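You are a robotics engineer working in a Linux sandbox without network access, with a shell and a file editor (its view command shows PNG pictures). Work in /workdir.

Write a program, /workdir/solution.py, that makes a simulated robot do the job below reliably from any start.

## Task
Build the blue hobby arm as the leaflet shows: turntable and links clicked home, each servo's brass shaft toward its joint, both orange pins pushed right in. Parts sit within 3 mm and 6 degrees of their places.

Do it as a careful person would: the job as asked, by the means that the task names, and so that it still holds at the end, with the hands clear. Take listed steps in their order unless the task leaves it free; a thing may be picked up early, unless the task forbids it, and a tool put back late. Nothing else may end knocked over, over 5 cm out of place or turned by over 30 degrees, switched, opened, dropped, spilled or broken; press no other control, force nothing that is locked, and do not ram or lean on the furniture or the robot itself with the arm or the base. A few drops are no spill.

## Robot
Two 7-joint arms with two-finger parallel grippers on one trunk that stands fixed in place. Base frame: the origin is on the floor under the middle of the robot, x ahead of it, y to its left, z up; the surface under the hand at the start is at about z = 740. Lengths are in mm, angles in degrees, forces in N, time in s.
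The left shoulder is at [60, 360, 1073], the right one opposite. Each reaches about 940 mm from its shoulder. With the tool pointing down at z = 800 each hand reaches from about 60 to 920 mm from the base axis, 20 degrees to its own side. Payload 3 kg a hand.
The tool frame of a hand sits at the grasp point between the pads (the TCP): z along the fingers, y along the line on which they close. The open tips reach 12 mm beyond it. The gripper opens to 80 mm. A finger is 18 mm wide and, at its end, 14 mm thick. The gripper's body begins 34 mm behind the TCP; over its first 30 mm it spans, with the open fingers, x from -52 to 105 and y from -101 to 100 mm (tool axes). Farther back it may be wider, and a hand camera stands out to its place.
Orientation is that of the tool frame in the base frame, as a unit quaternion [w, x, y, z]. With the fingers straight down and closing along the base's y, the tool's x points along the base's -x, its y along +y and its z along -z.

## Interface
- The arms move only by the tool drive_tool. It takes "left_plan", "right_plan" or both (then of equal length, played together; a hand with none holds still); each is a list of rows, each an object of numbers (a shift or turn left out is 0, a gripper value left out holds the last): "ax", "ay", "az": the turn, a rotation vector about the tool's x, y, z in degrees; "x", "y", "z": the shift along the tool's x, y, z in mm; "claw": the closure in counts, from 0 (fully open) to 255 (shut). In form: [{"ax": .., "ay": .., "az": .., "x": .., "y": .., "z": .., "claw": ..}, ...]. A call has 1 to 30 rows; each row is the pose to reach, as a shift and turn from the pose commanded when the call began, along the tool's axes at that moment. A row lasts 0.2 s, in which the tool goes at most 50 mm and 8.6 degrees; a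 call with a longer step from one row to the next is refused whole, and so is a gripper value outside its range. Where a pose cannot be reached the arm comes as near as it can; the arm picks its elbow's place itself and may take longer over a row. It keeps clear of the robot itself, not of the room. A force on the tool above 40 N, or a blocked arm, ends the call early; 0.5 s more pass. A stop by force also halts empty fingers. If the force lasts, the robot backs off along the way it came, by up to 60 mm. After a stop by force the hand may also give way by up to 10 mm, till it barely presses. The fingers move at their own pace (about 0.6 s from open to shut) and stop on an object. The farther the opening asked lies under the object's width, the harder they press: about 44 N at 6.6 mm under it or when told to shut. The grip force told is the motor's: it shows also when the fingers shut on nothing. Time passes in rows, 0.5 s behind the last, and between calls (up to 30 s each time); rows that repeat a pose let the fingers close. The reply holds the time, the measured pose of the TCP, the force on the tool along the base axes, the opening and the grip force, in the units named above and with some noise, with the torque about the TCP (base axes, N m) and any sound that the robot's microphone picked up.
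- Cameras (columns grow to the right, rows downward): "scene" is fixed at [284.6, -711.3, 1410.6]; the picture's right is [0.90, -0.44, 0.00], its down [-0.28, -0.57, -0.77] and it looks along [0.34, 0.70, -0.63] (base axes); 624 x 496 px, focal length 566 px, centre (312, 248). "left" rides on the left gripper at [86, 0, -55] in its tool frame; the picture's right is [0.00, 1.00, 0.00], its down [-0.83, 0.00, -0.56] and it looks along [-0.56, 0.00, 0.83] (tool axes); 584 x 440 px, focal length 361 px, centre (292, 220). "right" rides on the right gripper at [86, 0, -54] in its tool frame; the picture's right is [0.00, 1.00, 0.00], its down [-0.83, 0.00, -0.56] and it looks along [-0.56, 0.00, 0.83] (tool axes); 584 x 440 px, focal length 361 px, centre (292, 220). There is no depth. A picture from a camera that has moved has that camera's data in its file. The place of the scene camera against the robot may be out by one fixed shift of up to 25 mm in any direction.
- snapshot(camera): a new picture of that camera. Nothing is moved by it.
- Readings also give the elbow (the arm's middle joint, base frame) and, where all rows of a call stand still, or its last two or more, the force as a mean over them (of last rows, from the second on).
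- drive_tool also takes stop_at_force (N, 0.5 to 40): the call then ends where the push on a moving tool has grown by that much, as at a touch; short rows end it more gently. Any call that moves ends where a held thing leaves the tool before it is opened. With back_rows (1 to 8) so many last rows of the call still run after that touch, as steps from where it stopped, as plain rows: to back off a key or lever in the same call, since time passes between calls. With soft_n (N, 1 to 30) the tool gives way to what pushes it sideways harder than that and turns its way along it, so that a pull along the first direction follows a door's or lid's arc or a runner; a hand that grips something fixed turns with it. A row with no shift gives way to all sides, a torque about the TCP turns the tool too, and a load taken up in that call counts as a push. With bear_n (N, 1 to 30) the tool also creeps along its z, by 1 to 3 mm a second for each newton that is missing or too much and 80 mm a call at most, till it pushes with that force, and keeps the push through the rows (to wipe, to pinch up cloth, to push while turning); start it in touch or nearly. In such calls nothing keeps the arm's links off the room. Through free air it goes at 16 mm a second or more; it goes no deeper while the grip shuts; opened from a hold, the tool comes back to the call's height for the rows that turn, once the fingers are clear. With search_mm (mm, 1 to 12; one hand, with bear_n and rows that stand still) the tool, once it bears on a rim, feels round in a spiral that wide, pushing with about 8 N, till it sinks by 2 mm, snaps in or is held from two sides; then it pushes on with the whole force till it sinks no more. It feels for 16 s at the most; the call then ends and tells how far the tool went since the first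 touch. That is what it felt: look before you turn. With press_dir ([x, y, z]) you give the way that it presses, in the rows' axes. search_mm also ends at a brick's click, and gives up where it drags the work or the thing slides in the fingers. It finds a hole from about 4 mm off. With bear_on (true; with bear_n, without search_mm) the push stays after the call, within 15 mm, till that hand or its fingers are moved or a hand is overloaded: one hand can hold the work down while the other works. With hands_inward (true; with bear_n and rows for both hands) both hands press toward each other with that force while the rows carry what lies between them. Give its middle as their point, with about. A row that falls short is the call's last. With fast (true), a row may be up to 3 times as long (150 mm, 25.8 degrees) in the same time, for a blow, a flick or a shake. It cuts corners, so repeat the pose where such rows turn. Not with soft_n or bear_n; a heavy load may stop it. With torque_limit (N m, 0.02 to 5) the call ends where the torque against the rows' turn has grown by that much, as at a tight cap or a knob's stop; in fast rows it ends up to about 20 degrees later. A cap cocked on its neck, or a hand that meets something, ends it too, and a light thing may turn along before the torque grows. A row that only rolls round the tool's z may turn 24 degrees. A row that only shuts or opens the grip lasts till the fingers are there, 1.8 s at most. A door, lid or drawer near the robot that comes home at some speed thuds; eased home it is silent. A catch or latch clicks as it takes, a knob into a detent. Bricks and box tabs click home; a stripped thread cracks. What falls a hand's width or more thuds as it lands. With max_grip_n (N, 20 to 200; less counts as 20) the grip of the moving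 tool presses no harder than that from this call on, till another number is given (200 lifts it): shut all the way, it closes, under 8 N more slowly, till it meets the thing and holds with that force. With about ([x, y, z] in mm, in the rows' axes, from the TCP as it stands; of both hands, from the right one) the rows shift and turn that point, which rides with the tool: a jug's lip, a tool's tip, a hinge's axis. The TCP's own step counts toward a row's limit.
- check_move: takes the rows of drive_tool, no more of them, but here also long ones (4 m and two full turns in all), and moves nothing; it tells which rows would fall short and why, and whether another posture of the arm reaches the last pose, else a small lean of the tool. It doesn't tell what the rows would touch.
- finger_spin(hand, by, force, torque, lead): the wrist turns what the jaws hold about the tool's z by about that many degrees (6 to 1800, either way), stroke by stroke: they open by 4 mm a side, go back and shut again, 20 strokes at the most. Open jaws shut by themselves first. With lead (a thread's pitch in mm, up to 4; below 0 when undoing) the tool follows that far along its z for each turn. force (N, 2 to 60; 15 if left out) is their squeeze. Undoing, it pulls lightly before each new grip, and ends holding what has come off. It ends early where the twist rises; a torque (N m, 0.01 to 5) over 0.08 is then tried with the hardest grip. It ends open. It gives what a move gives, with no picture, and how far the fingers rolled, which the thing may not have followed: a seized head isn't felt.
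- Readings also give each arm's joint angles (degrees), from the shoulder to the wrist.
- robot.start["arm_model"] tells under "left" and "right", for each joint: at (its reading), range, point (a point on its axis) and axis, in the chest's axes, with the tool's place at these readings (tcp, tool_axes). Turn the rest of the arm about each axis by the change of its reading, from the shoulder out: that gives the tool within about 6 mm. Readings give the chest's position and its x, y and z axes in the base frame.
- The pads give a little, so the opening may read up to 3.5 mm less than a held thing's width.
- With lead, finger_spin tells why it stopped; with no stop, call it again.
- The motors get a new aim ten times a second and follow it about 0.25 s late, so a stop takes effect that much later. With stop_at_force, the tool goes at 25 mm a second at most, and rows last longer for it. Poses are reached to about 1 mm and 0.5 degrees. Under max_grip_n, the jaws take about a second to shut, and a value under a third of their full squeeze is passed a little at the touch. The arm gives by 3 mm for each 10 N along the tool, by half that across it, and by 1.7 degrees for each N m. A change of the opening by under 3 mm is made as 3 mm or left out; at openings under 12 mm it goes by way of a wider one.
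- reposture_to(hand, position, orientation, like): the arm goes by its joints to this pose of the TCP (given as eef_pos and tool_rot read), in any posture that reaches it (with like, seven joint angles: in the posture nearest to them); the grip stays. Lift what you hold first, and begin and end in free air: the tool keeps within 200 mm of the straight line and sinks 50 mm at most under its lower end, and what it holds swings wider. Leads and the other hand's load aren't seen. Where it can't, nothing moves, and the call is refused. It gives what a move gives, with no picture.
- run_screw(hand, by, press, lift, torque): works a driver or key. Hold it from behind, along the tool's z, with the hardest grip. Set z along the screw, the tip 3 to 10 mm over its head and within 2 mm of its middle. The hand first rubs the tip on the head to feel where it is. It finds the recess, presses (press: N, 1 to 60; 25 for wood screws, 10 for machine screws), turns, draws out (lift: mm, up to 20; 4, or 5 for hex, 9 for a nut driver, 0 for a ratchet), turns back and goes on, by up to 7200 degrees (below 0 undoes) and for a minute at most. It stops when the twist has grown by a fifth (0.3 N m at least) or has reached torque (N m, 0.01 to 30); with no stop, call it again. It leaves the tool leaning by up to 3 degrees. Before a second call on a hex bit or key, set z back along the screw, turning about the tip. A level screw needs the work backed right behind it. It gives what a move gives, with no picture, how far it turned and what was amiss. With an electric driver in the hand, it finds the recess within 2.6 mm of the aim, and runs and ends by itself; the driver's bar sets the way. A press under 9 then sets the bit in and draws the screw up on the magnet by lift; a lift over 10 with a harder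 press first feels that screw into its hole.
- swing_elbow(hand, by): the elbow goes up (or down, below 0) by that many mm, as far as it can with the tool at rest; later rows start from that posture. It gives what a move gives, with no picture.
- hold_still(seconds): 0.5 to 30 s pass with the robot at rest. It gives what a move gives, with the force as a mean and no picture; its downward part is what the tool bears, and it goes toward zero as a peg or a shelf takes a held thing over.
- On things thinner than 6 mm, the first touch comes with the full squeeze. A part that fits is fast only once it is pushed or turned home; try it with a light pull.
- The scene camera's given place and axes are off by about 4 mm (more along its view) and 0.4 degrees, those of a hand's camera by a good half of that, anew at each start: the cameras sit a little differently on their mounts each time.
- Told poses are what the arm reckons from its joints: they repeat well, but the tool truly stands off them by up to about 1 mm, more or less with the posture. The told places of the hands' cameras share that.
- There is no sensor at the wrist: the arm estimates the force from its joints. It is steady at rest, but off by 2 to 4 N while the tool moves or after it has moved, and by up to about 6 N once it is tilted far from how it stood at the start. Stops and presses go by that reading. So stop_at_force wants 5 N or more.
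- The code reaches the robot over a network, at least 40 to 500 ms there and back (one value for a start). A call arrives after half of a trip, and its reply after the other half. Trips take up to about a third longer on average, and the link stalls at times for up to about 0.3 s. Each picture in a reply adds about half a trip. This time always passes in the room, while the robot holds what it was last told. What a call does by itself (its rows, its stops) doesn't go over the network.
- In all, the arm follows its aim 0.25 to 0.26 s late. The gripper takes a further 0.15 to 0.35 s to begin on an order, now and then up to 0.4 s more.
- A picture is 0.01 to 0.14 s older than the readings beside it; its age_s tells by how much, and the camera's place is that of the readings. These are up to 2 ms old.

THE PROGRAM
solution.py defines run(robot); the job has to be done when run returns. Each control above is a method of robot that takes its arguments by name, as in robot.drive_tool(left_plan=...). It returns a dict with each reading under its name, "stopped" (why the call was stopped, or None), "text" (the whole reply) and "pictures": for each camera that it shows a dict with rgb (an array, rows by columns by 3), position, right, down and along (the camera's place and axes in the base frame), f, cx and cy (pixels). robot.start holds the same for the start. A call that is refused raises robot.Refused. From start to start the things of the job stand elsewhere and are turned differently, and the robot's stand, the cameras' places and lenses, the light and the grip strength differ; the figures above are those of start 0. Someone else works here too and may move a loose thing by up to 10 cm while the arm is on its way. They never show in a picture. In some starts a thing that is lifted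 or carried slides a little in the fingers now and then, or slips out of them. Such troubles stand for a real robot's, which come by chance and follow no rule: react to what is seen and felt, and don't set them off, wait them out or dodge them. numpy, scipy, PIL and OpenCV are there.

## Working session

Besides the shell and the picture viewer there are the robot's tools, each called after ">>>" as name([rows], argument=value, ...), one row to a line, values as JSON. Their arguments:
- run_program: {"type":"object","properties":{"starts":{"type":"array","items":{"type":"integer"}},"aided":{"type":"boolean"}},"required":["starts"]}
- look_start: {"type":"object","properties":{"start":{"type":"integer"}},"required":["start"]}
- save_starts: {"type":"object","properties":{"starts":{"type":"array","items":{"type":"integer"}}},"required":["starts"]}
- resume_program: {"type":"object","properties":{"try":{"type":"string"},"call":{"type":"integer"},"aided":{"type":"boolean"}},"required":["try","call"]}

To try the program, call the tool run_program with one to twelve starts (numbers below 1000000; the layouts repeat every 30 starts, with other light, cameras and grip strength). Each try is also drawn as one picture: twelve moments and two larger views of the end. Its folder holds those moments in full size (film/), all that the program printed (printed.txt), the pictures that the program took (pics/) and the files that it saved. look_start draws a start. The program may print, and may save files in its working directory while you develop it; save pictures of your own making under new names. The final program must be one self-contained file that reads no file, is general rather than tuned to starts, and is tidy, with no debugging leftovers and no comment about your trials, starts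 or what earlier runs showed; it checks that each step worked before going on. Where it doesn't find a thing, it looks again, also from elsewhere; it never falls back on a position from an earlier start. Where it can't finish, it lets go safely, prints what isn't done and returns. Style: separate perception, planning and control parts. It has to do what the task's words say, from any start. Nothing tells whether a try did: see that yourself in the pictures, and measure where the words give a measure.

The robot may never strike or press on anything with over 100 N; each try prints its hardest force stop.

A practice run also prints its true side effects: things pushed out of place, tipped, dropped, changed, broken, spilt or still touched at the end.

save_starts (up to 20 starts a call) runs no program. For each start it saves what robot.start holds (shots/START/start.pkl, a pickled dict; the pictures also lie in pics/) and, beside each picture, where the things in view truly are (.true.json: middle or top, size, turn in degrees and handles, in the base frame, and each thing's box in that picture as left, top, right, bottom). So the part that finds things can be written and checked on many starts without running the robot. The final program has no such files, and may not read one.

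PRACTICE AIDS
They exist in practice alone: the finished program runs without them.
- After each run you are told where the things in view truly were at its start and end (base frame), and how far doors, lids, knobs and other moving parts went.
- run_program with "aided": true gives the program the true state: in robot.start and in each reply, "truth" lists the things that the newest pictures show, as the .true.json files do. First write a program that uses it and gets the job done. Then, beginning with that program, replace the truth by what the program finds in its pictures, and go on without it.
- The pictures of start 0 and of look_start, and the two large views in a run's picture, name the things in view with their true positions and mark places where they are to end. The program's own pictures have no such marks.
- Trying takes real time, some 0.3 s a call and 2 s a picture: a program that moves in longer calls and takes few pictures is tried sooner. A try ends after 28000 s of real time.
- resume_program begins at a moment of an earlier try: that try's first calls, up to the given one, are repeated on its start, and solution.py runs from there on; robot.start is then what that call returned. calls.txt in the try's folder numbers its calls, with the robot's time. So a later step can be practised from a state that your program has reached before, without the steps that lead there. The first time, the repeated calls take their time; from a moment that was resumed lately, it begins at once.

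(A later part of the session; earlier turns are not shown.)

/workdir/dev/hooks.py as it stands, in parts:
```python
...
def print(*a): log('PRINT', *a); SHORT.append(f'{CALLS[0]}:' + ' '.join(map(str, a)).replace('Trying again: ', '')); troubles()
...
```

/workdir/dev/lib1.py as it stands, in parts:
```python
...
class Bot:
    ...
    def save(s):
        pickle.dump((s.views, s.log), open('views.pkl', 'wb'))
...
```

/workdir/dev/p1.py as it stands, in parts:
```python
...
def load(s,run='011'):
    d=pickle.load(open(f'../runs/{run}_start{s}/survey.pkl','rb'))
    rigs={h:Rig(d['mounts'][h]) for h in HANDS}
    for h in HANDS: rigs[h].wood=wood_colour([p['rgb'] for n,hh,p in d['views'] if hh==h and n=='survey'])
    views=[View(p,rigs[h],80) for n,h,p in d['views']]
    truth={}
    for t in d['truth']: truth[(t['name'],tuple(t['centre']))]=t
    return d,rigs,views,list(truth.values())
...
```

```bash
cd /workdir; python3 dev/creepstat.py 042 | head -60; python3 dev/creepstat.py 041 | head -40; sed -n 1,140p src/c_kit.py
```

```text
base motor      n11 rms offs [0.64, 0.41, 0.44, 0.39, 0.49, 0.49, 0.35, 0.28] freeF lat 2.1 ax 2.0 end off [0.1 0.2 0.1 0.2 0.6 0.1 0.2 0.1 0.4 0.5 0.1] maxF [2.1 1.6 2.1 1.8 2.3 0.8 1.  1.1 1.9 2.1 1.2]
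ring bearing    n10 rms offs [0.58, 0.52, 0.56, 0.48, 0.52, 0.5, 0.47, 0.45] freeF lat 2.5 ax 2.9 end off [0.2 0.3 0.2 0.3 0.2 0.1 0.4 0.4 0.1 0.9] maxF [2.5 1.6 4.5 1.6 0.8 1.2 2.5 1.9 1.5 1.5]
turntable       n10 rms offs [0.48, 0.38, 0.4, 0.37, 0.3, 0.39, 0.41, 0.39] freeF lat 2.9 ax 1.8 end off [0.1 0.2 0.5 0.3 0.2 0.4 0.6 0.4 0.7 0.6] maxF [1.7 3.1 3.5 2.9 2.  2.4 2.5 1.9 2.2 2.1]
large servo     n10 rms offs [0.68, 0.49, 0.45, 0.44, 0.39, 0.31, 0.34, 0.25] freeF lat 2.6 ax 2.3 end off [0.5 0.3 0.4 0.4 0.5 0.3 0.2 0.3 0.8 0.2] maxF [1.2 1.4 3.9 3.  1.2 1.4 2.3 2.1 4.4 2.3]
upper arm       n10 rms offs [0.63, 0.35, 0.48, 0.39, 0.39, 0.4, 0.51, 0.37] freeF lat 2.5 ax 2.6 end off [0.  1.3 0.4 1.4 0.3 0.2 0.6 0.3 0.1 0.1] maxF [4.  4.3 1.9 4.3 1.8 3.1 4.3 2.5 3.4 1.9]
joint pin       n20 rms offs [0.52, 0.62, 0.49, 0.54, 0.48, 0.54, 0.34, 0.43] freeF lat 3.8 ax 2.2 end off [0.4 0.3 0.4 0.1 0.8 0.2 0.4 0.2 0.4 0.3 0.1 0.2 0.3 0.2 0.2 0.4 0.  0.4 0.3 0.4] maxF [1.4 2.5 4.1 2.5 4.6 1.9 2.5 1.9 1.4 2.4 1.5 2.1 2.  2.8 2.6 2.4 3.6 2.  2.2 1.5]
forearm         n10 rms offs [0.69, 0.68, 0.71, 0.5, 0.44, 0.45, 0.54, 0.51] freeF lat 2.3 ax 1.4 end off [0.2 0.1 0.5 0.1 0.6 0.1 0.2 0.2 0.5 0. ] maxF [3.7 3.9 3.8 2.2 4.3 2.  1.8 2.8 4.5 2.4]
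small servo     n10 rms offs [0.45, 0.61, 0.6, 0.41, 0.59, 0.6, 0.32, 0.45] freeF lat 2.2 ax 1.6 end off [0.3 0.4 0.1 0.2 0.3 0.1 0.5 0.4 0.3 0.8] maxF [3.4 2.4 3.2 2.5 2.5 1.1 1.9 1.9 0.9 3.9]
gripper palm    n10 rms offs [0.39, 0.49, 0.44, 0.61, 0.34, 0.53, 0.5, 0.52] freeF lat 1.9 ax 1.6 end off [0.6 0.9 0.5 0.  0.4 0.1 0.4 0.3 0.4 0.2] maxF [2.6 4.  3.6 1.9 2.  2.  2.5 2.3 1.8 2.1]
gripper finger  n20 rms offs [0.63, 0.57, 0.46, 0.4, 0.49, 0.47, 0.41, 0.47] freeF lat 3.8 ax 1.8 end off [0.4 0.5 0.6 0.3 0.1 0.3 0.1 0.5 0.4 0.3 0.3 0.4 0.  0.7 0.4 0.5 0.3 0.4 0.2 0.4] maxF [3.3 2.3 1.3 1.6 3.2 1.7 1.7 2.3 2.1 3.8 0.9 1.1 1.9 1.  2.  3.  2.8 2.  2.7 1. ]
base motor      n10 rms offs [0.49, 0.43, 0.46, 0.36, 0.36, 0.35, 0.47, 0.38] freeF lat 3.4 ax 1.6 end off [0.5 0.5 0.5 0.3 0.3 0.4 0.2 0.8 0.3 0.7] maxF [1.8 1.7 3.4 1.4 2.2 3.7 2.1 1.7 2.1 1.1]
ring bearing    n10 rms offs [0.58, 0.54, 0.43, 0.35, 0.35, 0.29, 0.34, 0.35] freeF lat 2.9 ax 2.6 end off [0.3 0.  0.6 0.2 0.2 0.3 0.4 1.  0.9 0.6] maxF [1.5 1.2 2.5 2.5 2.7 3.8 1.5 1.4 1.4 0.9]
turntable       n10 rms offs [0.54, 0.66, 0.51, 0.4, 0.44, 0.35, 0.5, 0.46] freeF lat 3.7 ax 3.1 end off [0.5 0.4 0.3 0.3 0.4 0.2 0.4 0.7 0.4 0.5] maxF [2.  1.6 3.2 2.9 3.7 2.3 1.3 2.6 3.9 1.7]
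large servo     n10 rms offs [0.61, 0.56, 0.49, 0.47, 0.41, 0.31, 0.51, 0.46] freeF lat 2.0 ax 2.3 end off [0.3 0.3 0.5 0.1 0.4 0.3 0.1 0.6 0.1 0.2] maxF [2.2 0.7 2.5 1.7 2.  3.  2.3 2.6 2.  1.6]
upper arm       n10 rms offs [0.65, 0.59, 0.47, 0.49, 0.45, 0.4, 0.41, 0.33] freeF lat 3.7 ax 2.0 end off [0.1 0.3 0.1 0.4 0.4 0.8 0.4 0.4 0.4 0.1] maxF [3.2 3.  3.4 2.9 4.1 4.1 3.8 2.  3.1 2.6]
joint pin       n20 rms offs [0.51, 0.5, 0.56, 0.58, 0.51, 0.48, 0.44, 0.42] freeF lat 2.5 ax 2.8 end off [0.1 0.  0.3 0.4 0.1 0.4 0.6 0.2 0.2 0.4 0.4 0.3 0.4 0.2 0.5 0.4 0.3 0.2 0.4 0.6] maxF [3.5 2.4 3.  1.4 2.9 2.2 4.4 1.5 3.3 3.1 1.4 2.5 1.4 2.4 2.5 2.  3.3 1.5 3.3 2.4]
forearm         n10 rms offs [0.72, 0.77, 0.52, 0.58, 0.59, 0.54, 0.49, 0.49] freeF lat 3.3 ax 3.6 end off [0.5 0.1 0.3 0.3 0.3 0.3 0.4 0.2 0.2 0.4] maxF [4.2 3.4 3.6 1.8 3.2 2.5 3.4 2.4 2.6 3. ]
small servo     n10 rms offs [0.48, 0.44, 0.41, 0.55, 0.44, 0.39, 0.42, 0.42] freeF lat 2.9 ax 1.5 end off [0.3 0.3 0.2 0.9 0.5 0.3 0.3 0.3 0.2 0.2] maxF [2.8 2.7 2.7 4.  3.2 3.  1.9 1.4 2.3 1.9]
gripper palm    n10 rms offs [0.71, 0.6, 0.48, 0.58, 0.48, 0.44, 0.45, 0.5] freeF lat 3.2 ax 2.5 end off [0.2 0.3 0.4 0.5 0.4 0.3 0.1 0.3 0.2 0.4] maxF [2.7 1.9 2.7 1.6 3.2 1.3 2.3 1.3 4.9 2.4]
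gripper finger  n20 rms offs [0.59, 0.53, 0.59, 0.49, 0.45, 0.45, 0.43, 0.47] freeF lat 3.1 ax 2.6 end off [0.2 0.5 0.4 0.2 0.2 0.2 0.3 0.7 0.4 0.6 0.6 0.5 0.3 0.2 0.4 0.6 0.3 0.4 0.2 0.6] maxF [2.7 2.4 1.3 1.1 3.7 2.9 0.6 2.  2.7 2.2 3.2 0.9 1.5 1.7 2.  2.  2.1 2.6 3.1 2.7]


# ================================================= THE KIT AND THE HANDS
# In a part's own frame z is up, x is the way that the finished arm points and
# y runs along the pins. A pin's own z runs from its head to its tip.

TABLE = 740.0
WOOD, BLUE, NAVY, BLACK, ORANGE, GREY, WHITE, BRASS, METAL, OTHER = range(10)


class Kind:
    """A sort of thing. A site is a place for the pads: (middle, closing axis, width, cost)."""

    def __init__(self, name, solids, sites=(), turns=1, reversible=False, upright=False):
        self.name, self.shape, self.sites, self.upright = name, Shape(solids), sites, upright
        self.half_turns = [shift(self.shape.centre) @ turn(axis, 180) @ shift(-self.shape.centre) for axis in (X, Y, Z)]
        self.symmetries = np.array([side @ turn(Z, 360 * i / turns) for i in range(turns)
                                    for side in [np.eye(4)] + self.half_turns[:reversible]])

    @cached_property
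    def skin(self):
        return self.shape.skin(max(2.5, self.shape.radius / 25))

    @cached_property
    def patches(self):
        """Some points of the skin for each of its colours."""
        colours = self.skin[2]
        groups = [np.flatnonzero(colours == colour) for colour in set(colours) - {OTHER}]
        chosen = np.concatenate([group[spread(self.skin[0][group], 250)] for group in groups])
        return [part[chosen] for part in self.skin]

    @cached_property
    def probes(self):
        """A few points just off the skin."""
        points, normals, _ = self.skin
        return (points + 0.5 * normals)[spread(points, 48)]

    @cached_property
    def mass_centre(self):
        inner = np.random.default_rng(0).uniform(self.shape.low, self.shape.high, (20000, 3))
        return inner[self.shape.depth(inner) < 0].mean(0)

    def laid(self, ups):
        """Poses on a level top at z = 0 with these directions up, less those that are alike."""
        kept = []
        for up, apart in ups:
            if all((self.symmetries[:, :3, :3] @ up @ old).max() < math.cos(math.radians(min(apart, spacing)))
                   for old, spacing in kept):
                kept.append((up, apart))
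        turned = [pose(Rotation.align_vectors([Z], [up])[0].as_matrix()) for up, _ in kept]
        return np.array([shift(0, 0, -apply(rest, self.shape.corners)[:, 2].min()) @ rest for rest in turned])

    @cached_property
    def rests(self):
        """The poses in which it lies still on a level top, and first the one in which it is used."""
        centre, ups = self.mass_centre, [(Z, 6)]
        faces = np.unique(ConvexHull(self.shape.corners).equations.round(3), axis=0)
        for face in faces[np.argsort(-(faces[:, :3] @ centre + faces[:, 3]))]:
            foot = centre - face[:3] * (face[:3] @ centre + face[3])
            if (faces[:, :3] @ foot + faces[:, 3]).max() < 0.02 and not self.upright:
                ups.append((unit(-face[:3]), 14))
        return self.laid(ups)

    @cached_property
    def firm_rests(self):
        """The rests from which it does not tip easily."""
        firm = []
        for rest in self.rests:
            corners, centre = apply(rest, self.shape.corners), apply(rest, self.mass_centre)
            feet = corners[corners[:, 2] < 0.4, None, :2] + circle(0.1, 4)
            edges = ConvexHull(feet.reshape(-1, 2)).equations
            firm.append(-(edges[:, :2] @ centre[:2] + edges[:, 2]).max() > 0.2 * centre[2])
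        return self.rests[firm]

    def rests_firmly(self, up):
        return (self.firm_rests[:, 2, :3] @ np.swapaxes(self.symmetries[:, :3, :3], 1, 2) @ up).max() > 0.99

    @cached_property
    def leanings(self):
        """Poses in which it may lean on something."""
        return self.laid([(up, 9) for up in sphere(60 + round(1.5 * self.shape.radius))])

    def apart(self, a, b):
        """How far the shape's corners lie apart at the most, between a pose and each of some others."""
        corners = self.shape.low + (self.shape.high - self.shape.low) * np.array(list(np.ndindex(2, 2, 2)))
        moved = apply(b, corners)[..., None, :, :] - apply(a @ self.symmetries, corners)
        return np.linalg.norm(moved, axis=-1).max(-1).min(-1)


class Thing:
    """One thing of a kind, at a pose."""

    def __init__(self, kind, where):
        self.kind, self.pose = kind, where

    @property
    def body(self):
        return self.kind.shape, self.pose

    @property
    def centre(self):
        return apply(self.pose, self.kind.shape.centre)

    @property
    def probes(self):
        return apply(self.pose, self.kind.probes)


def base_solids():
    solids = rod(45.9, 0, 4.2, BLUE, sides=32) + tube(14.6, 17.4, 4, 10.9, BLUE)
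    post = box((23.05, 33.3), 11.8, (4, 19.9), BLUE) + box((29.7, 33.3), 11.8, (19.9, 23.8), BLUE)
    for angle in (45, 135, 225, 315):
        solids += placed(turn(Z, angle), post)
    for x in (-39, 39):
        solids += placed(shift(x, 0, 0), rod(3.8, 4, 6.8, METAL, sides=8))
    return solids


def clevis(floor):
    """Two cheeks with the socket for a link's tenon between them."""
    solids = []
    for side in (-1, 1):
        solids += cheek(31.7, floor, floor + 30, (side * 7.47, side * 12.88), BLUE, OTHER)
        solids += box((side * 10.47, side * 15.85), 14.94, (floor, floor + 17.85), BLUE)
    return solids


def tenon():
    body, hole = cheek(19.85, 0.6, 30, (-6.9, 6.9), BLUE, OTHER)
    return [body, hole]


def slotted(length, slot, width):
    """A beam along z with a slot through it."""
    solids = box(width, 13.8, (0, slot[0]), BLUE)
    for side in (-1, 1):
        solids += box((side * 2.28, side * width / 2), 13.8, slot, BLUE)
    return solids + (box(width, 13.8, (slot[1], length), BLUE) if length > slot[1] else [])
```

View /workdir/runs/042_start48/o330_jaws.jpg

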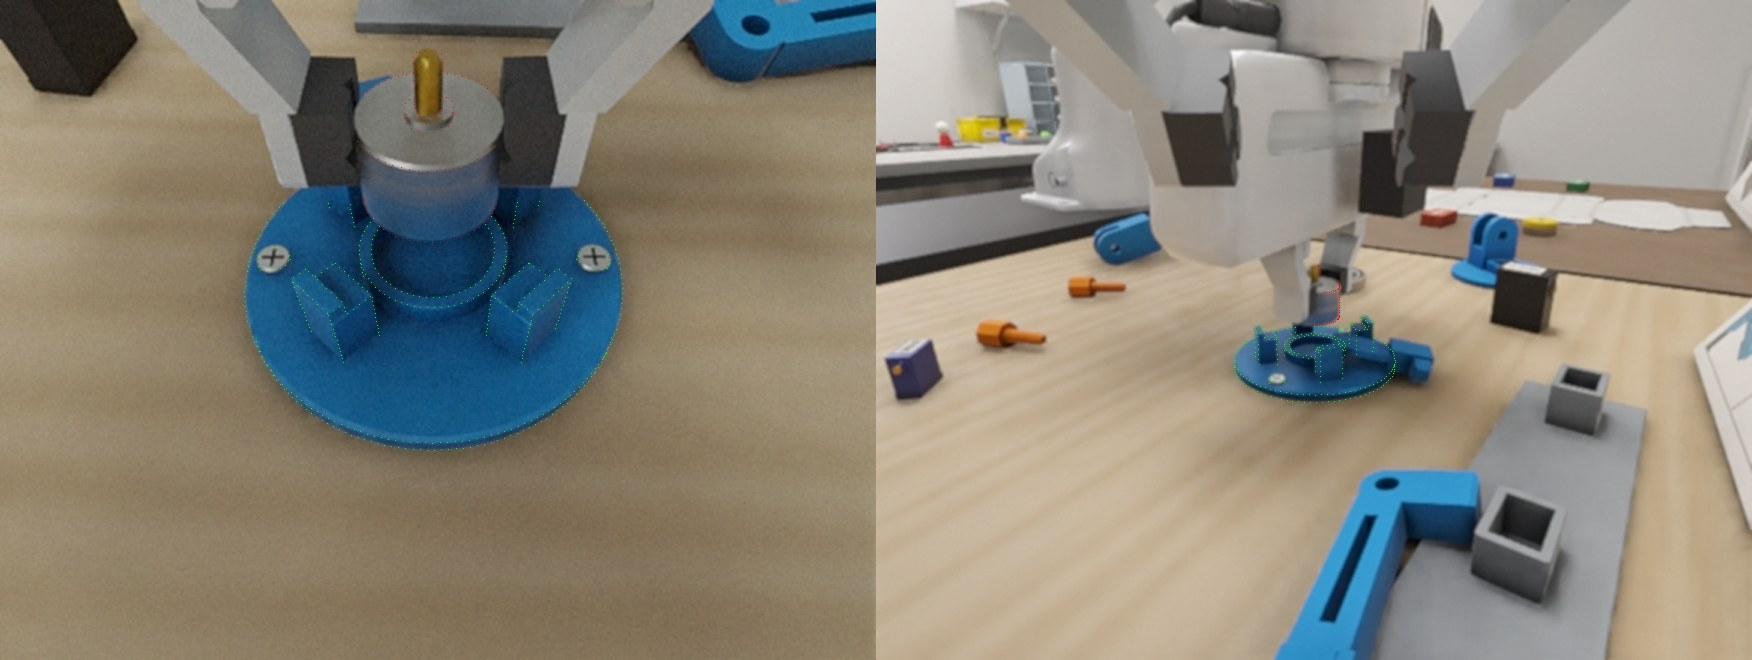

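```bash
cd /workdir; ls runs/042_start48/film runs/042_start48/pics | head -50; head -c 1500 runs/042_start48/log.txt; echo; grep -n "search\|missing" runs/042_start48/log.txt | cut -c1-200; cat src/ff_scene.py
```

```text
runs/042_start48/film:
00_0s.png
01_55s.png
02_140s.png
03_238s.png
04_373s.png
05_570s.png
06_869s.png
07_1071s.png
08_1326s.png
09_1637s.png
10_2015s.png
11_2441s.png

runs/042_start48/pics:
000_left.json
000_left.png
000_right.json
000_right.png
000_scene.json
000_scene.png
003_right.json
003_right.png
008_left.json
008_left.png
011_left.json
011_left.png
013_left.json
013_left.png
016_left.json
016_left.png
018_left.json
018_left.png
021_left.json
021_left.png
025_left.json
025_left.png
027_left.json
027_left.png
030_left.json
030_left.png
032_left.json
032_left.png
036_left.json
036_left.png
041_right.json
041_right.png
043_right.json
043_right.png
046_right.json
[59 61s] search leaflet (array([301., -88., 121.]), array([-0., -0.,  1.]))
[59 64s] search leaflet (array([ 298., -675.,  121.]), array([ 0., -0.,  1.]))
[59 84s] search turntable (array([ 54., 231.,  14.]), array([-0.,  0.,  1.]))
[59 122s] search link stand (array([ 129., -132.,    1.]), array([ 0., -0.,  1.]))
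[59 134s] search finger stand (array([ -55., -270.,   -4.]), array([-0.,  0.,  1.]))
[59 170s] search upper arm (array([104.,  35.,   7.]), array([ 0.97, -0.  , -0.25]))
[59 201s] search forearm (array([ 105., -145.,    2.]), array([ 0.07,  0.98, -0.21]))
[59 223s] search gripper palm (array([ 138., -358.,    4.]), array([-0.26, -0.  ,  0.96]))
[59 238s] search gripper finger (array([  27., -110.,   -2.]), array([-0.21, -0.  ,  0.98]))
[59 333s] search gripper finger None
[59 353s] search large servo (array([ 92., 119.,   9.]), array([-0.  , -0.01,  1.  ]))
[59 367s] search small servo (array([-162., -131.,    0.]), array([ 0.04,  0.  , -1.  ]))
[59 391s] search ring bearing (array([-63., 136.,  -7.]), array([ 0., -0.,  1.]))
[59 431s] search base motor (array([-89., -37.,   3.]), array([0.01, 0.02, 1.  ]))
[59 446s] search joint pin (array([-34., -76.,  -4.]), array([-0., -1.,  0.]))
[59 459s] search joint pin (array([-168.,  -73.,   -4.]), array([-0., -1.,  0.]))
[59 481s] CHECKPOINT
[59 481s] base [619.75  15.31 740.  ] good 0.5607751932535603 missing ['gripper finger'] views 24
[59 592s] crowded ['upper arm', 'joint pin', 'gripper finger']
[59 592s] CHECKPOINT
[
1:[59 61s] search leaflet (array([301., -88., 121.]), array([-0., -0.,  1.]))
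2:[59 64s] search leaflet (array([ 298., -675.,  121.]), array([ 0., -0.,  1.]))
3:[59 84s] search turntable (array([ 54., 231.,  14.]), array([-0.,  0.,  1.]))
4:[59 122s] search link stand (array([ 129., -132.,    1.]), array([ 0., -0.,  1.]))
5:[59 134s] search finger stand (array([ -55., -270.,   -4.]), array([-0.,  0.,  1.]))
6:[59 170s] search upper arm (array([104.,  35.,   7.]), array([ 0.97, -0.  , -0.25]))
7:[59 201s] search forearm (array([ 105., -145.,    2.]), array([ 0.07,  0.98, -0.21]))
8:[59 223s] search gripper palm (array([ 138., -358.,    4.]), array([-0.26, -0.  ,  0.96]))
9:[59 238s] search gripper finger (array([  27., -110.,   -2.]), array([-0.21, -0.  ,  0.98]))
10:[59 333s] search gripper finger None
11:[59 353s] search large servo (array([ 92., 119.,   9.]), array([-0.  , -0.01,  1.  ]))
12:[59 367s] search small servo (array([-162., -131.,    0.]), array([ 0.04,  0.  , -1.  ]))
13:[59 391s] search ring bearing (array([-63., 136.,  -7.]), array([ 0., -0.,  1.]))
14:[59 431s] search base motor (array([-89., -37.,   3.]), array([0.01, 0.02, 1.  ]))
15:[59 446s] search joint pin (array([-34., -76.,  -4.]), array([-0., -1.,  0.]))
16:[59 459s] search joint pin (array([-168.,  -73.,   -4.]), array([-0., -1.,  0.]))
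18:[59 481s] base [619.75  15.31 740.  ] good 0.5607751932535603 missing ['gripper finger'] views 24
66:[129 727s] search base motor (array([-92.,  20.,   3.]), array([ 0.02, -0.01,  1.  ]))
863:[1004 1582s] search small servo (array([-64., -72.,   0.]), array([0.01, 0.01, 1.  ]))
882:[1036 1642s] search small servo (array([-204.,  -16.,    1.]), array([-0.  ,  0.02, -1.  ]))
1027:[1201 1871s] search gripper finger (array([ 78., -13.,   1.]), array([-0., -0., -1.]))


def spreads(millimetres, degrees):
    return np.array([millimetres] * 3 + [math.radians(degrees)] * 3)


ARM_WOBBLE, NO_WOBBLE = spreads(0.8, 0.25), spreads(0.08, 0.04)


def find_base(views):
    """The base, with its screws across the robot's line of sight, or None if the views do not show it plainly."""
    field, matches = Field(views, [BLUE], [], (300, -500, TABLE), np.array([1000, 400, TABLE + 30]), 2.5), []
    for _ in range(6):
        for guess in field.candidates(BASE, True)[:1]:
            field.rule_out(apply(guess, template_of(BASE).filled[0]), 45)
            matches += [Match(BASE, shift(spot) @ turn(Z, -90), views, [], reach=5, wobble=spreads(2, 0.4))
                        for spot in guess[:3, 3] + lifted(np.vstack([(0, 0), circle(5, 6)]), 0)]
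    best = max(matches, key=lambda match: match.merit, default=None)
    return Thing(BASE, best.pose) if best and best.is_sound and best.merit > 4 else None


def misplacement(step, seat, where):
    """How far a part stands out of its seat, how far it is off to the side, and by what angle it is turned."""
    kind = step.kind
    local = inverse(seat) @ where @ kind.symmetries
    local = local[angle_between(local, np.eye(4)).argmin()]
    offset = apply(local, kind.shape.centre) - kind.shape.centre
    angle = angle_between(local, np.eye(4)) if len(kind.symmetries) == 1 else np.degrees(np.arccos(min(local[2, 2], 1)))
    return -offset @ step.way, np.linalg.norm(np.cross(offset, step.way)), angle


class Scene:
    """What is known of the table: the things on it, the part that each step has built in, and the clutter."""

    EXPECTED = (LEAFLET, LEAFLET, TURNTABLE, LINK_STAND, FINGER_STAND, UPPER_ARM, FOREARM, PALM, FINGER, FINGER,
                LARGE_SERVO, SMALL_SERVO, RING, MOTOR, PIN, PIN)

    def __init__(self, base, views):
        self.base, self.things, self.built, self.clutter = base, [base], {}, None
        self.good = 0.78 * evidence(calibrate(base, views))[0]

    def bodies(self, *without):
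        return [thing.body for thing in self.things if thing not in without]

    def loose(self, kind=None):
        return [thing for thing in self.things
                if thing not in self.built.values() and thing.kind.sites and kind in (None, thing.kind)]

    def part(self, kind):
        return next(thing for thing in [self.base, *self.built.values()] if thing.kind is kind)

    def parent(self, step):
        return self.part(step.parent)

    def seat(self, step):
        return self.parent(step).pose @ step.seat

    def unbuild(self, step):
        """Counts the part of a step as loose again, and so those that sit on it."""
        self.built = {each: part for each, part in self.built.items()
                      if each is not step and each.parent is not step.kind}

    def straightening(self, kind):
        """The move that takes back the turn which a built part has within the play of its socket."""
        seat = self.seat(next(step for step in STEPS if step.kind is kind))
        x, y = (inverse(seat) @ self.part(kind).pose)[:2, 0]
        return seat @ turn(Z, -math.degrees(math.atan2(y, x))) @ inverse(seat)

    def missing(self):
        kinds = list(self.EXPECTED)
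        for thing in self.things[1:]:
            kinds.remove(thing.kind)
        return kinds

    def search(self, kind, views, area=None):
        """Adds a thing of the kind that the views show in the area, if there is one, and returns it."""
        middle = self.base.centre[:2]
        whole = middle + (((100, -950), (420, 350)) if kind is LEAFLET else ((-400, -480), (300, 290)))
        low, high = whole if area is None else np.clip(area, *whole)
        match = locate(kind, views, self.bodies(), low, high, self.good)
        if match:
            self.things.append(Thing(kind, match.pose))
            if self.clutter:
                self.clutter.explain(self.things[-1].body)
        return match and self.things[-1]

    def map_clutter(self, views):
        middle = self.base.centre[:2]
        self.clutter = Clutter(views, self.bodies(), middle - (420, 720), middle + (320, 300))

    def review(self, thing, views):
        """Corrects the pose of a loose thing, which may also be the other way round, from close
        views. Returns the match, or None if they do not show it there."""
        kind, bodies = thing.kind, self.bodies(thing)
        twins = kind.half_turns if kind in (LARGE_SERVO, SMALL_SERVO) else []
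        guesses = [thing.pose @ twin for twin in [np.eye(4), *twins]]
        best = max((Match(kind, guess, views, bodies, slack=spreads(1.2, 2), wobble=ARM_WOBBLE) for guess in guesses),
                   key=lambda match: match.merit)
        if not best.is_sound:
            return None
        thing.pose = best.pose
        return best

    def anchor(self, parent, views, bodies):
        """Corrects the views' cameras by where they show a built part."""
        slack = spreads(*{BASE: (0.02, 0.02), PALM: (0.6, 2)}.get(parent.kind, (0.6, 0.7)))
        match = Match(parent.kind, parent.pose, views, self.bodies(parent) + bodies, slack=slack, wobble=ARM_WOBBLE)
        parent.pose = match.pose
        for view in views:
            view.correct(match.pose @ inverse(match.as_seen(view)))
        return match

    def in_jaws(self, load, views, wobble):
        """Corrects where the load sits in the hand of the first view, also if it has slid. Returns the match."""
        kind, tool = load.kind, views[0].tool
        axes, lever = tool[:3, :3], apply(tool, load.centre) - tool[:3, 3]
        rates = np.block([[axes, np.cross(axes.T, lever).T], [np.zeros((3, 3)), axes]])
        slack = rates @ np.diag([2, 0.5, 2, *np.radians([1, 4, 1])]) ** 2 @ rates.T
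        slides = [np.eye(4)] + [shift(x, 0, z) @ turn(Y, angle) for angle in (0, -10, 10, -22, 22)
                                for x, z in [(0, 0), *circle(6, 6)]][1:]
        best = None
        for slide in slides:
            match = Match(kind, tool @ slide @ load.pose, views, self.bodies(), slack=slack, wobble=wobble)
            best = match if best is None or match.merit > best.merit else best
            if best.support > self.good or not best.lines:
                break
        if best.is_sound:
            load.pose = inverse(tool) @ best.as_seen(views[0])
        return best

    def standing_out(self, step, part, views):
        """Corrects the pose of a part that was put in. Returns how far it stands out of its seat, or None if the
        views do not show it in it."""
        self.anchor(self.parent(step), views, [])
        seat = self.seat(step)
        home, way = pose(part.pose[:3, :3], seat[:3, 3]), seat[:3, :3] @ step.way
        guesses = [part.pose] + [shift(-out * way) @ home for out in (0, 3, 6, 9)]
        match = max((Match(part.kind, guess, views, self.bodies(part), slack=spreads(2, 3), wobble=NO_WOBBLE)
                     for guess in guesses), key=lambda match: match.merit)
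        if not match.is_sound:
            return None
        part.pose = match.pose
        out, aside, angle = misplacement(step, seat, part.pose)
        return out if aside < 2.5 and angle < (5 if out < 1 else 9) else None
```

View /workdir/runs/042_start48/o148_jaws.jpg

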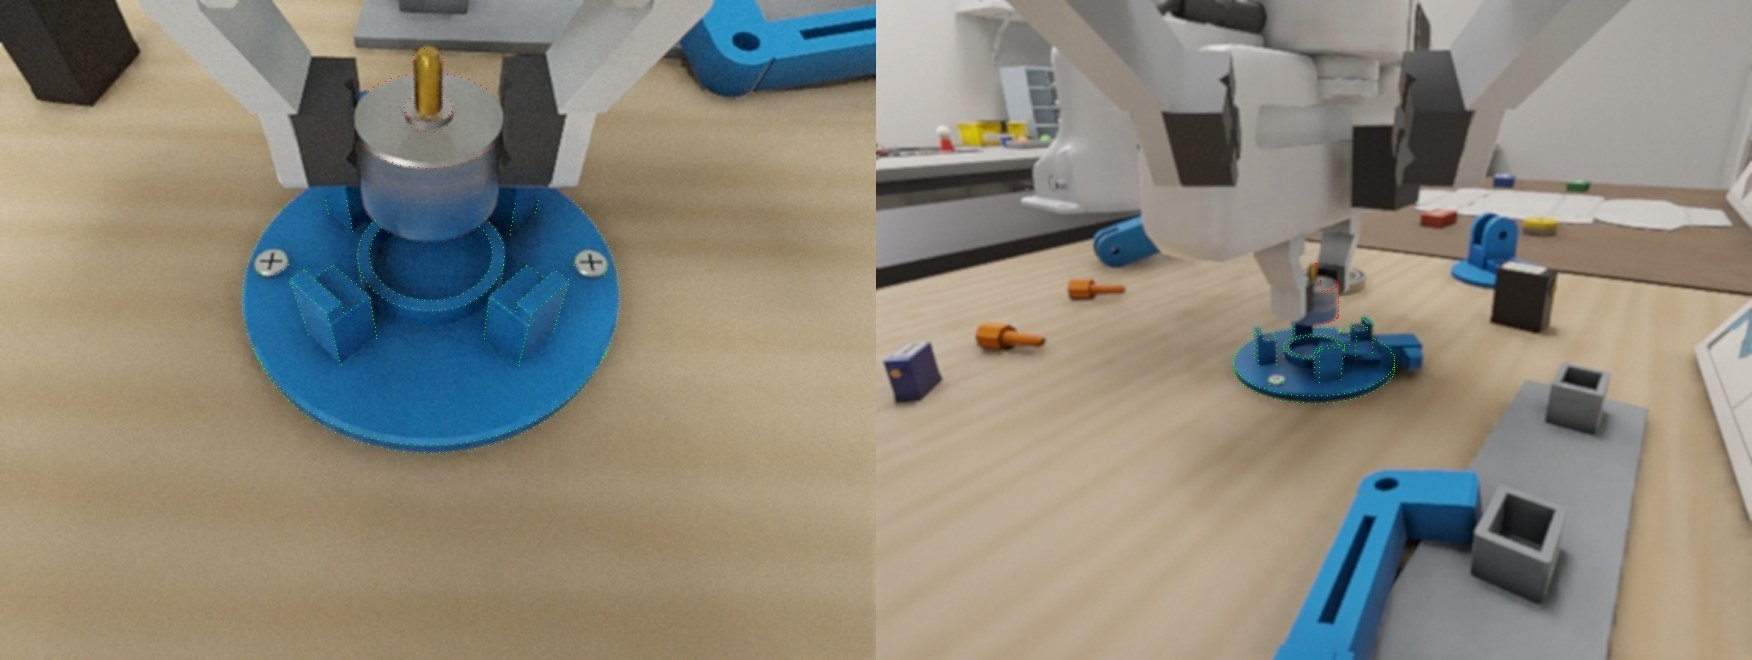

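```bash
cd /workdir; ls -d runs/*start18 runs/*start48 runs/*start78 2>/dev/null; ls shots | head -40; python3 - <<'E'
import json,glob
for s in (18,48):
    for f in glob.glob(f'shots/{s}/pics/*scene.true.json')+glob.glob(f'shots/{s}/*scene.true.json'):
        d=json.load(open(f))
        d=d if isinstance(d,list) else d.get('things',d)
        for t in d: print(s,{k:v for k,v in t.items() if k!='box'})
E
python3 - <<'E'
from PIL import Image
ims=[Image.open(f'/workdir/runs/042_start48/pics/{n}.png').convert('RGB') for n in ('000_scene','003_right','008_left','027_left','030_left','032_left')]
W=624;H=496
m=Image.new('RGB',(3*W,2*H))
for i,im in enumerate(ims): m.paste(im,((i%3)*W,(i//3)*H))
m.save('/workdir/m.png')
E
```

```text
runs/038_start18
runs/042_start48
0
1
10
11
12
13
14
15
16
17
18
19
2
20
21
22
23
24
25
26
27
28
29
3
4
5
6
7
8
9
18 {'name': 'base motor', 'centre': [531.0, -22.0, 755.0], 'size': [28.0, 28.0, 30.0], 'yaw': -14.0, 'tilt': 0, 'foot_top_z': [740.0, 770.0]}
18 {'name': 'ring bearing', 'centre': [557.0, 152.0, 745.0], 'size': [58.0, 58.0, 10.0], 'yaw': -34.0, 'tilt': 0, 'foot_top_z': [740.0, 750.0]}
18 {'name': 'large servo', 'centre': [711.0, 135.0, 760.0], 'size': [20.0, 34.0, 40.0], 'yaw': 80.0, 'tilt': 0, 'foot_top_z': [740.0, 780.0]}
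18 {'name': 'small servo', 'centre': [459.0, -116.0, 752.0], 'size': [12.0, 23.0, 24.0], 'yaw': 38.0, 'tilt': 0, 'foot_top_z': [740.0, 764.0]}
18 {'name': 'gripper palm', 'centre': [757.0, -342.0, 756.0], 'size': [44.0, 60.0, 37.0], 'yaw': -44.0, 'tilt': 15, 'foot_top_z': [732.0, 779.0]}
18 {'name': 'gripper finger', 'centre': [654.0, 20.0, 752.0], 'size': [55.0, 13.0, 26.0], 'yaw': -141.0, 'tilt': 89, 'foot_top_z': [744.0, 760.0]}
18 {'name': 'gripper finger', 'centre': [647.0, -95.0, 749.0], 'size': [55.0, 13.0, 26.0], 'yaw': 133.0, 'tilt': 12, 'foot_top_z': [731.0, 767.0]}
18 {'name': 'joint pin', 'centre': [452.0, -58.0, 748.0], 'size': [16.0, 16.0, 41.0], 'yaw': -74.0, 'tilt': 90, 'foot_top_z': [740.0, 756.0]}
18 {'name': 'joint pin', 'centre': [586.0, -60.0, 748.0], 'size': [16.0, 16.0, 41.0], 'yaw': -87.0, 'tilt': 90, 'foot_top_z': [740.0, 756.0]}
18 {'name': 'turntable', 'centre': [674.0, 246.0, 766.0], 'size': [84.0, 84.0, 52.0], 'yaw': -134.0, 'tilt': 0, 'foot_top_z': [740.0, 792.0]}
18 {'name': 'upper arm link', 'centre': [724.0, 51.0, 759.0], 'size': [54.0, 56.0, 134.0], 'yaw': -144.0, 'tilt': 104, 'foot_top_z': [716.0, 802.0]}
18 {'name': 'forearm link', 'centre': [726.0, -130.0, 754.0], 'size': [115.0, 17.0, 39.0], 'yaw': -80.0, 'tilt': 102, 'foot_top_z': [738.0, 770.0]}
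18 {'name': 'finger stand', 'centre': [565.0, -255.0, 747.0], 'size': [62.0, 84.0, 15.0], 'yaw': -90.0, 'tilt': 0, 'foot_top_z': [740.0, 755.0]}
18 {'name': 'target cup', 'centre': [655.0, -410.0, 762.0], 'size': [50.0, 50.0, 45.0], 'yaw': 90.0, 'tilt': 180, 'foot_top_z': [740.0, 785.0]}
18 {'name': 'target cup', 'centre': [545.0, -410.0, 762.0], 'size': [50.0, 50.0, 45.0], 'yaw': 90.0, 'tilt': 180, 'foot_top_z': [740.0, 785.0]}
18 {'name': 'screw pack', 'centre': [555.0, 445.0, 748.0], 'size': [46.0, 30.0, 17.0], 'yaw': -98.0, 'tilt': 0, 'foot_top_z': [740.0, 757.0]}
```

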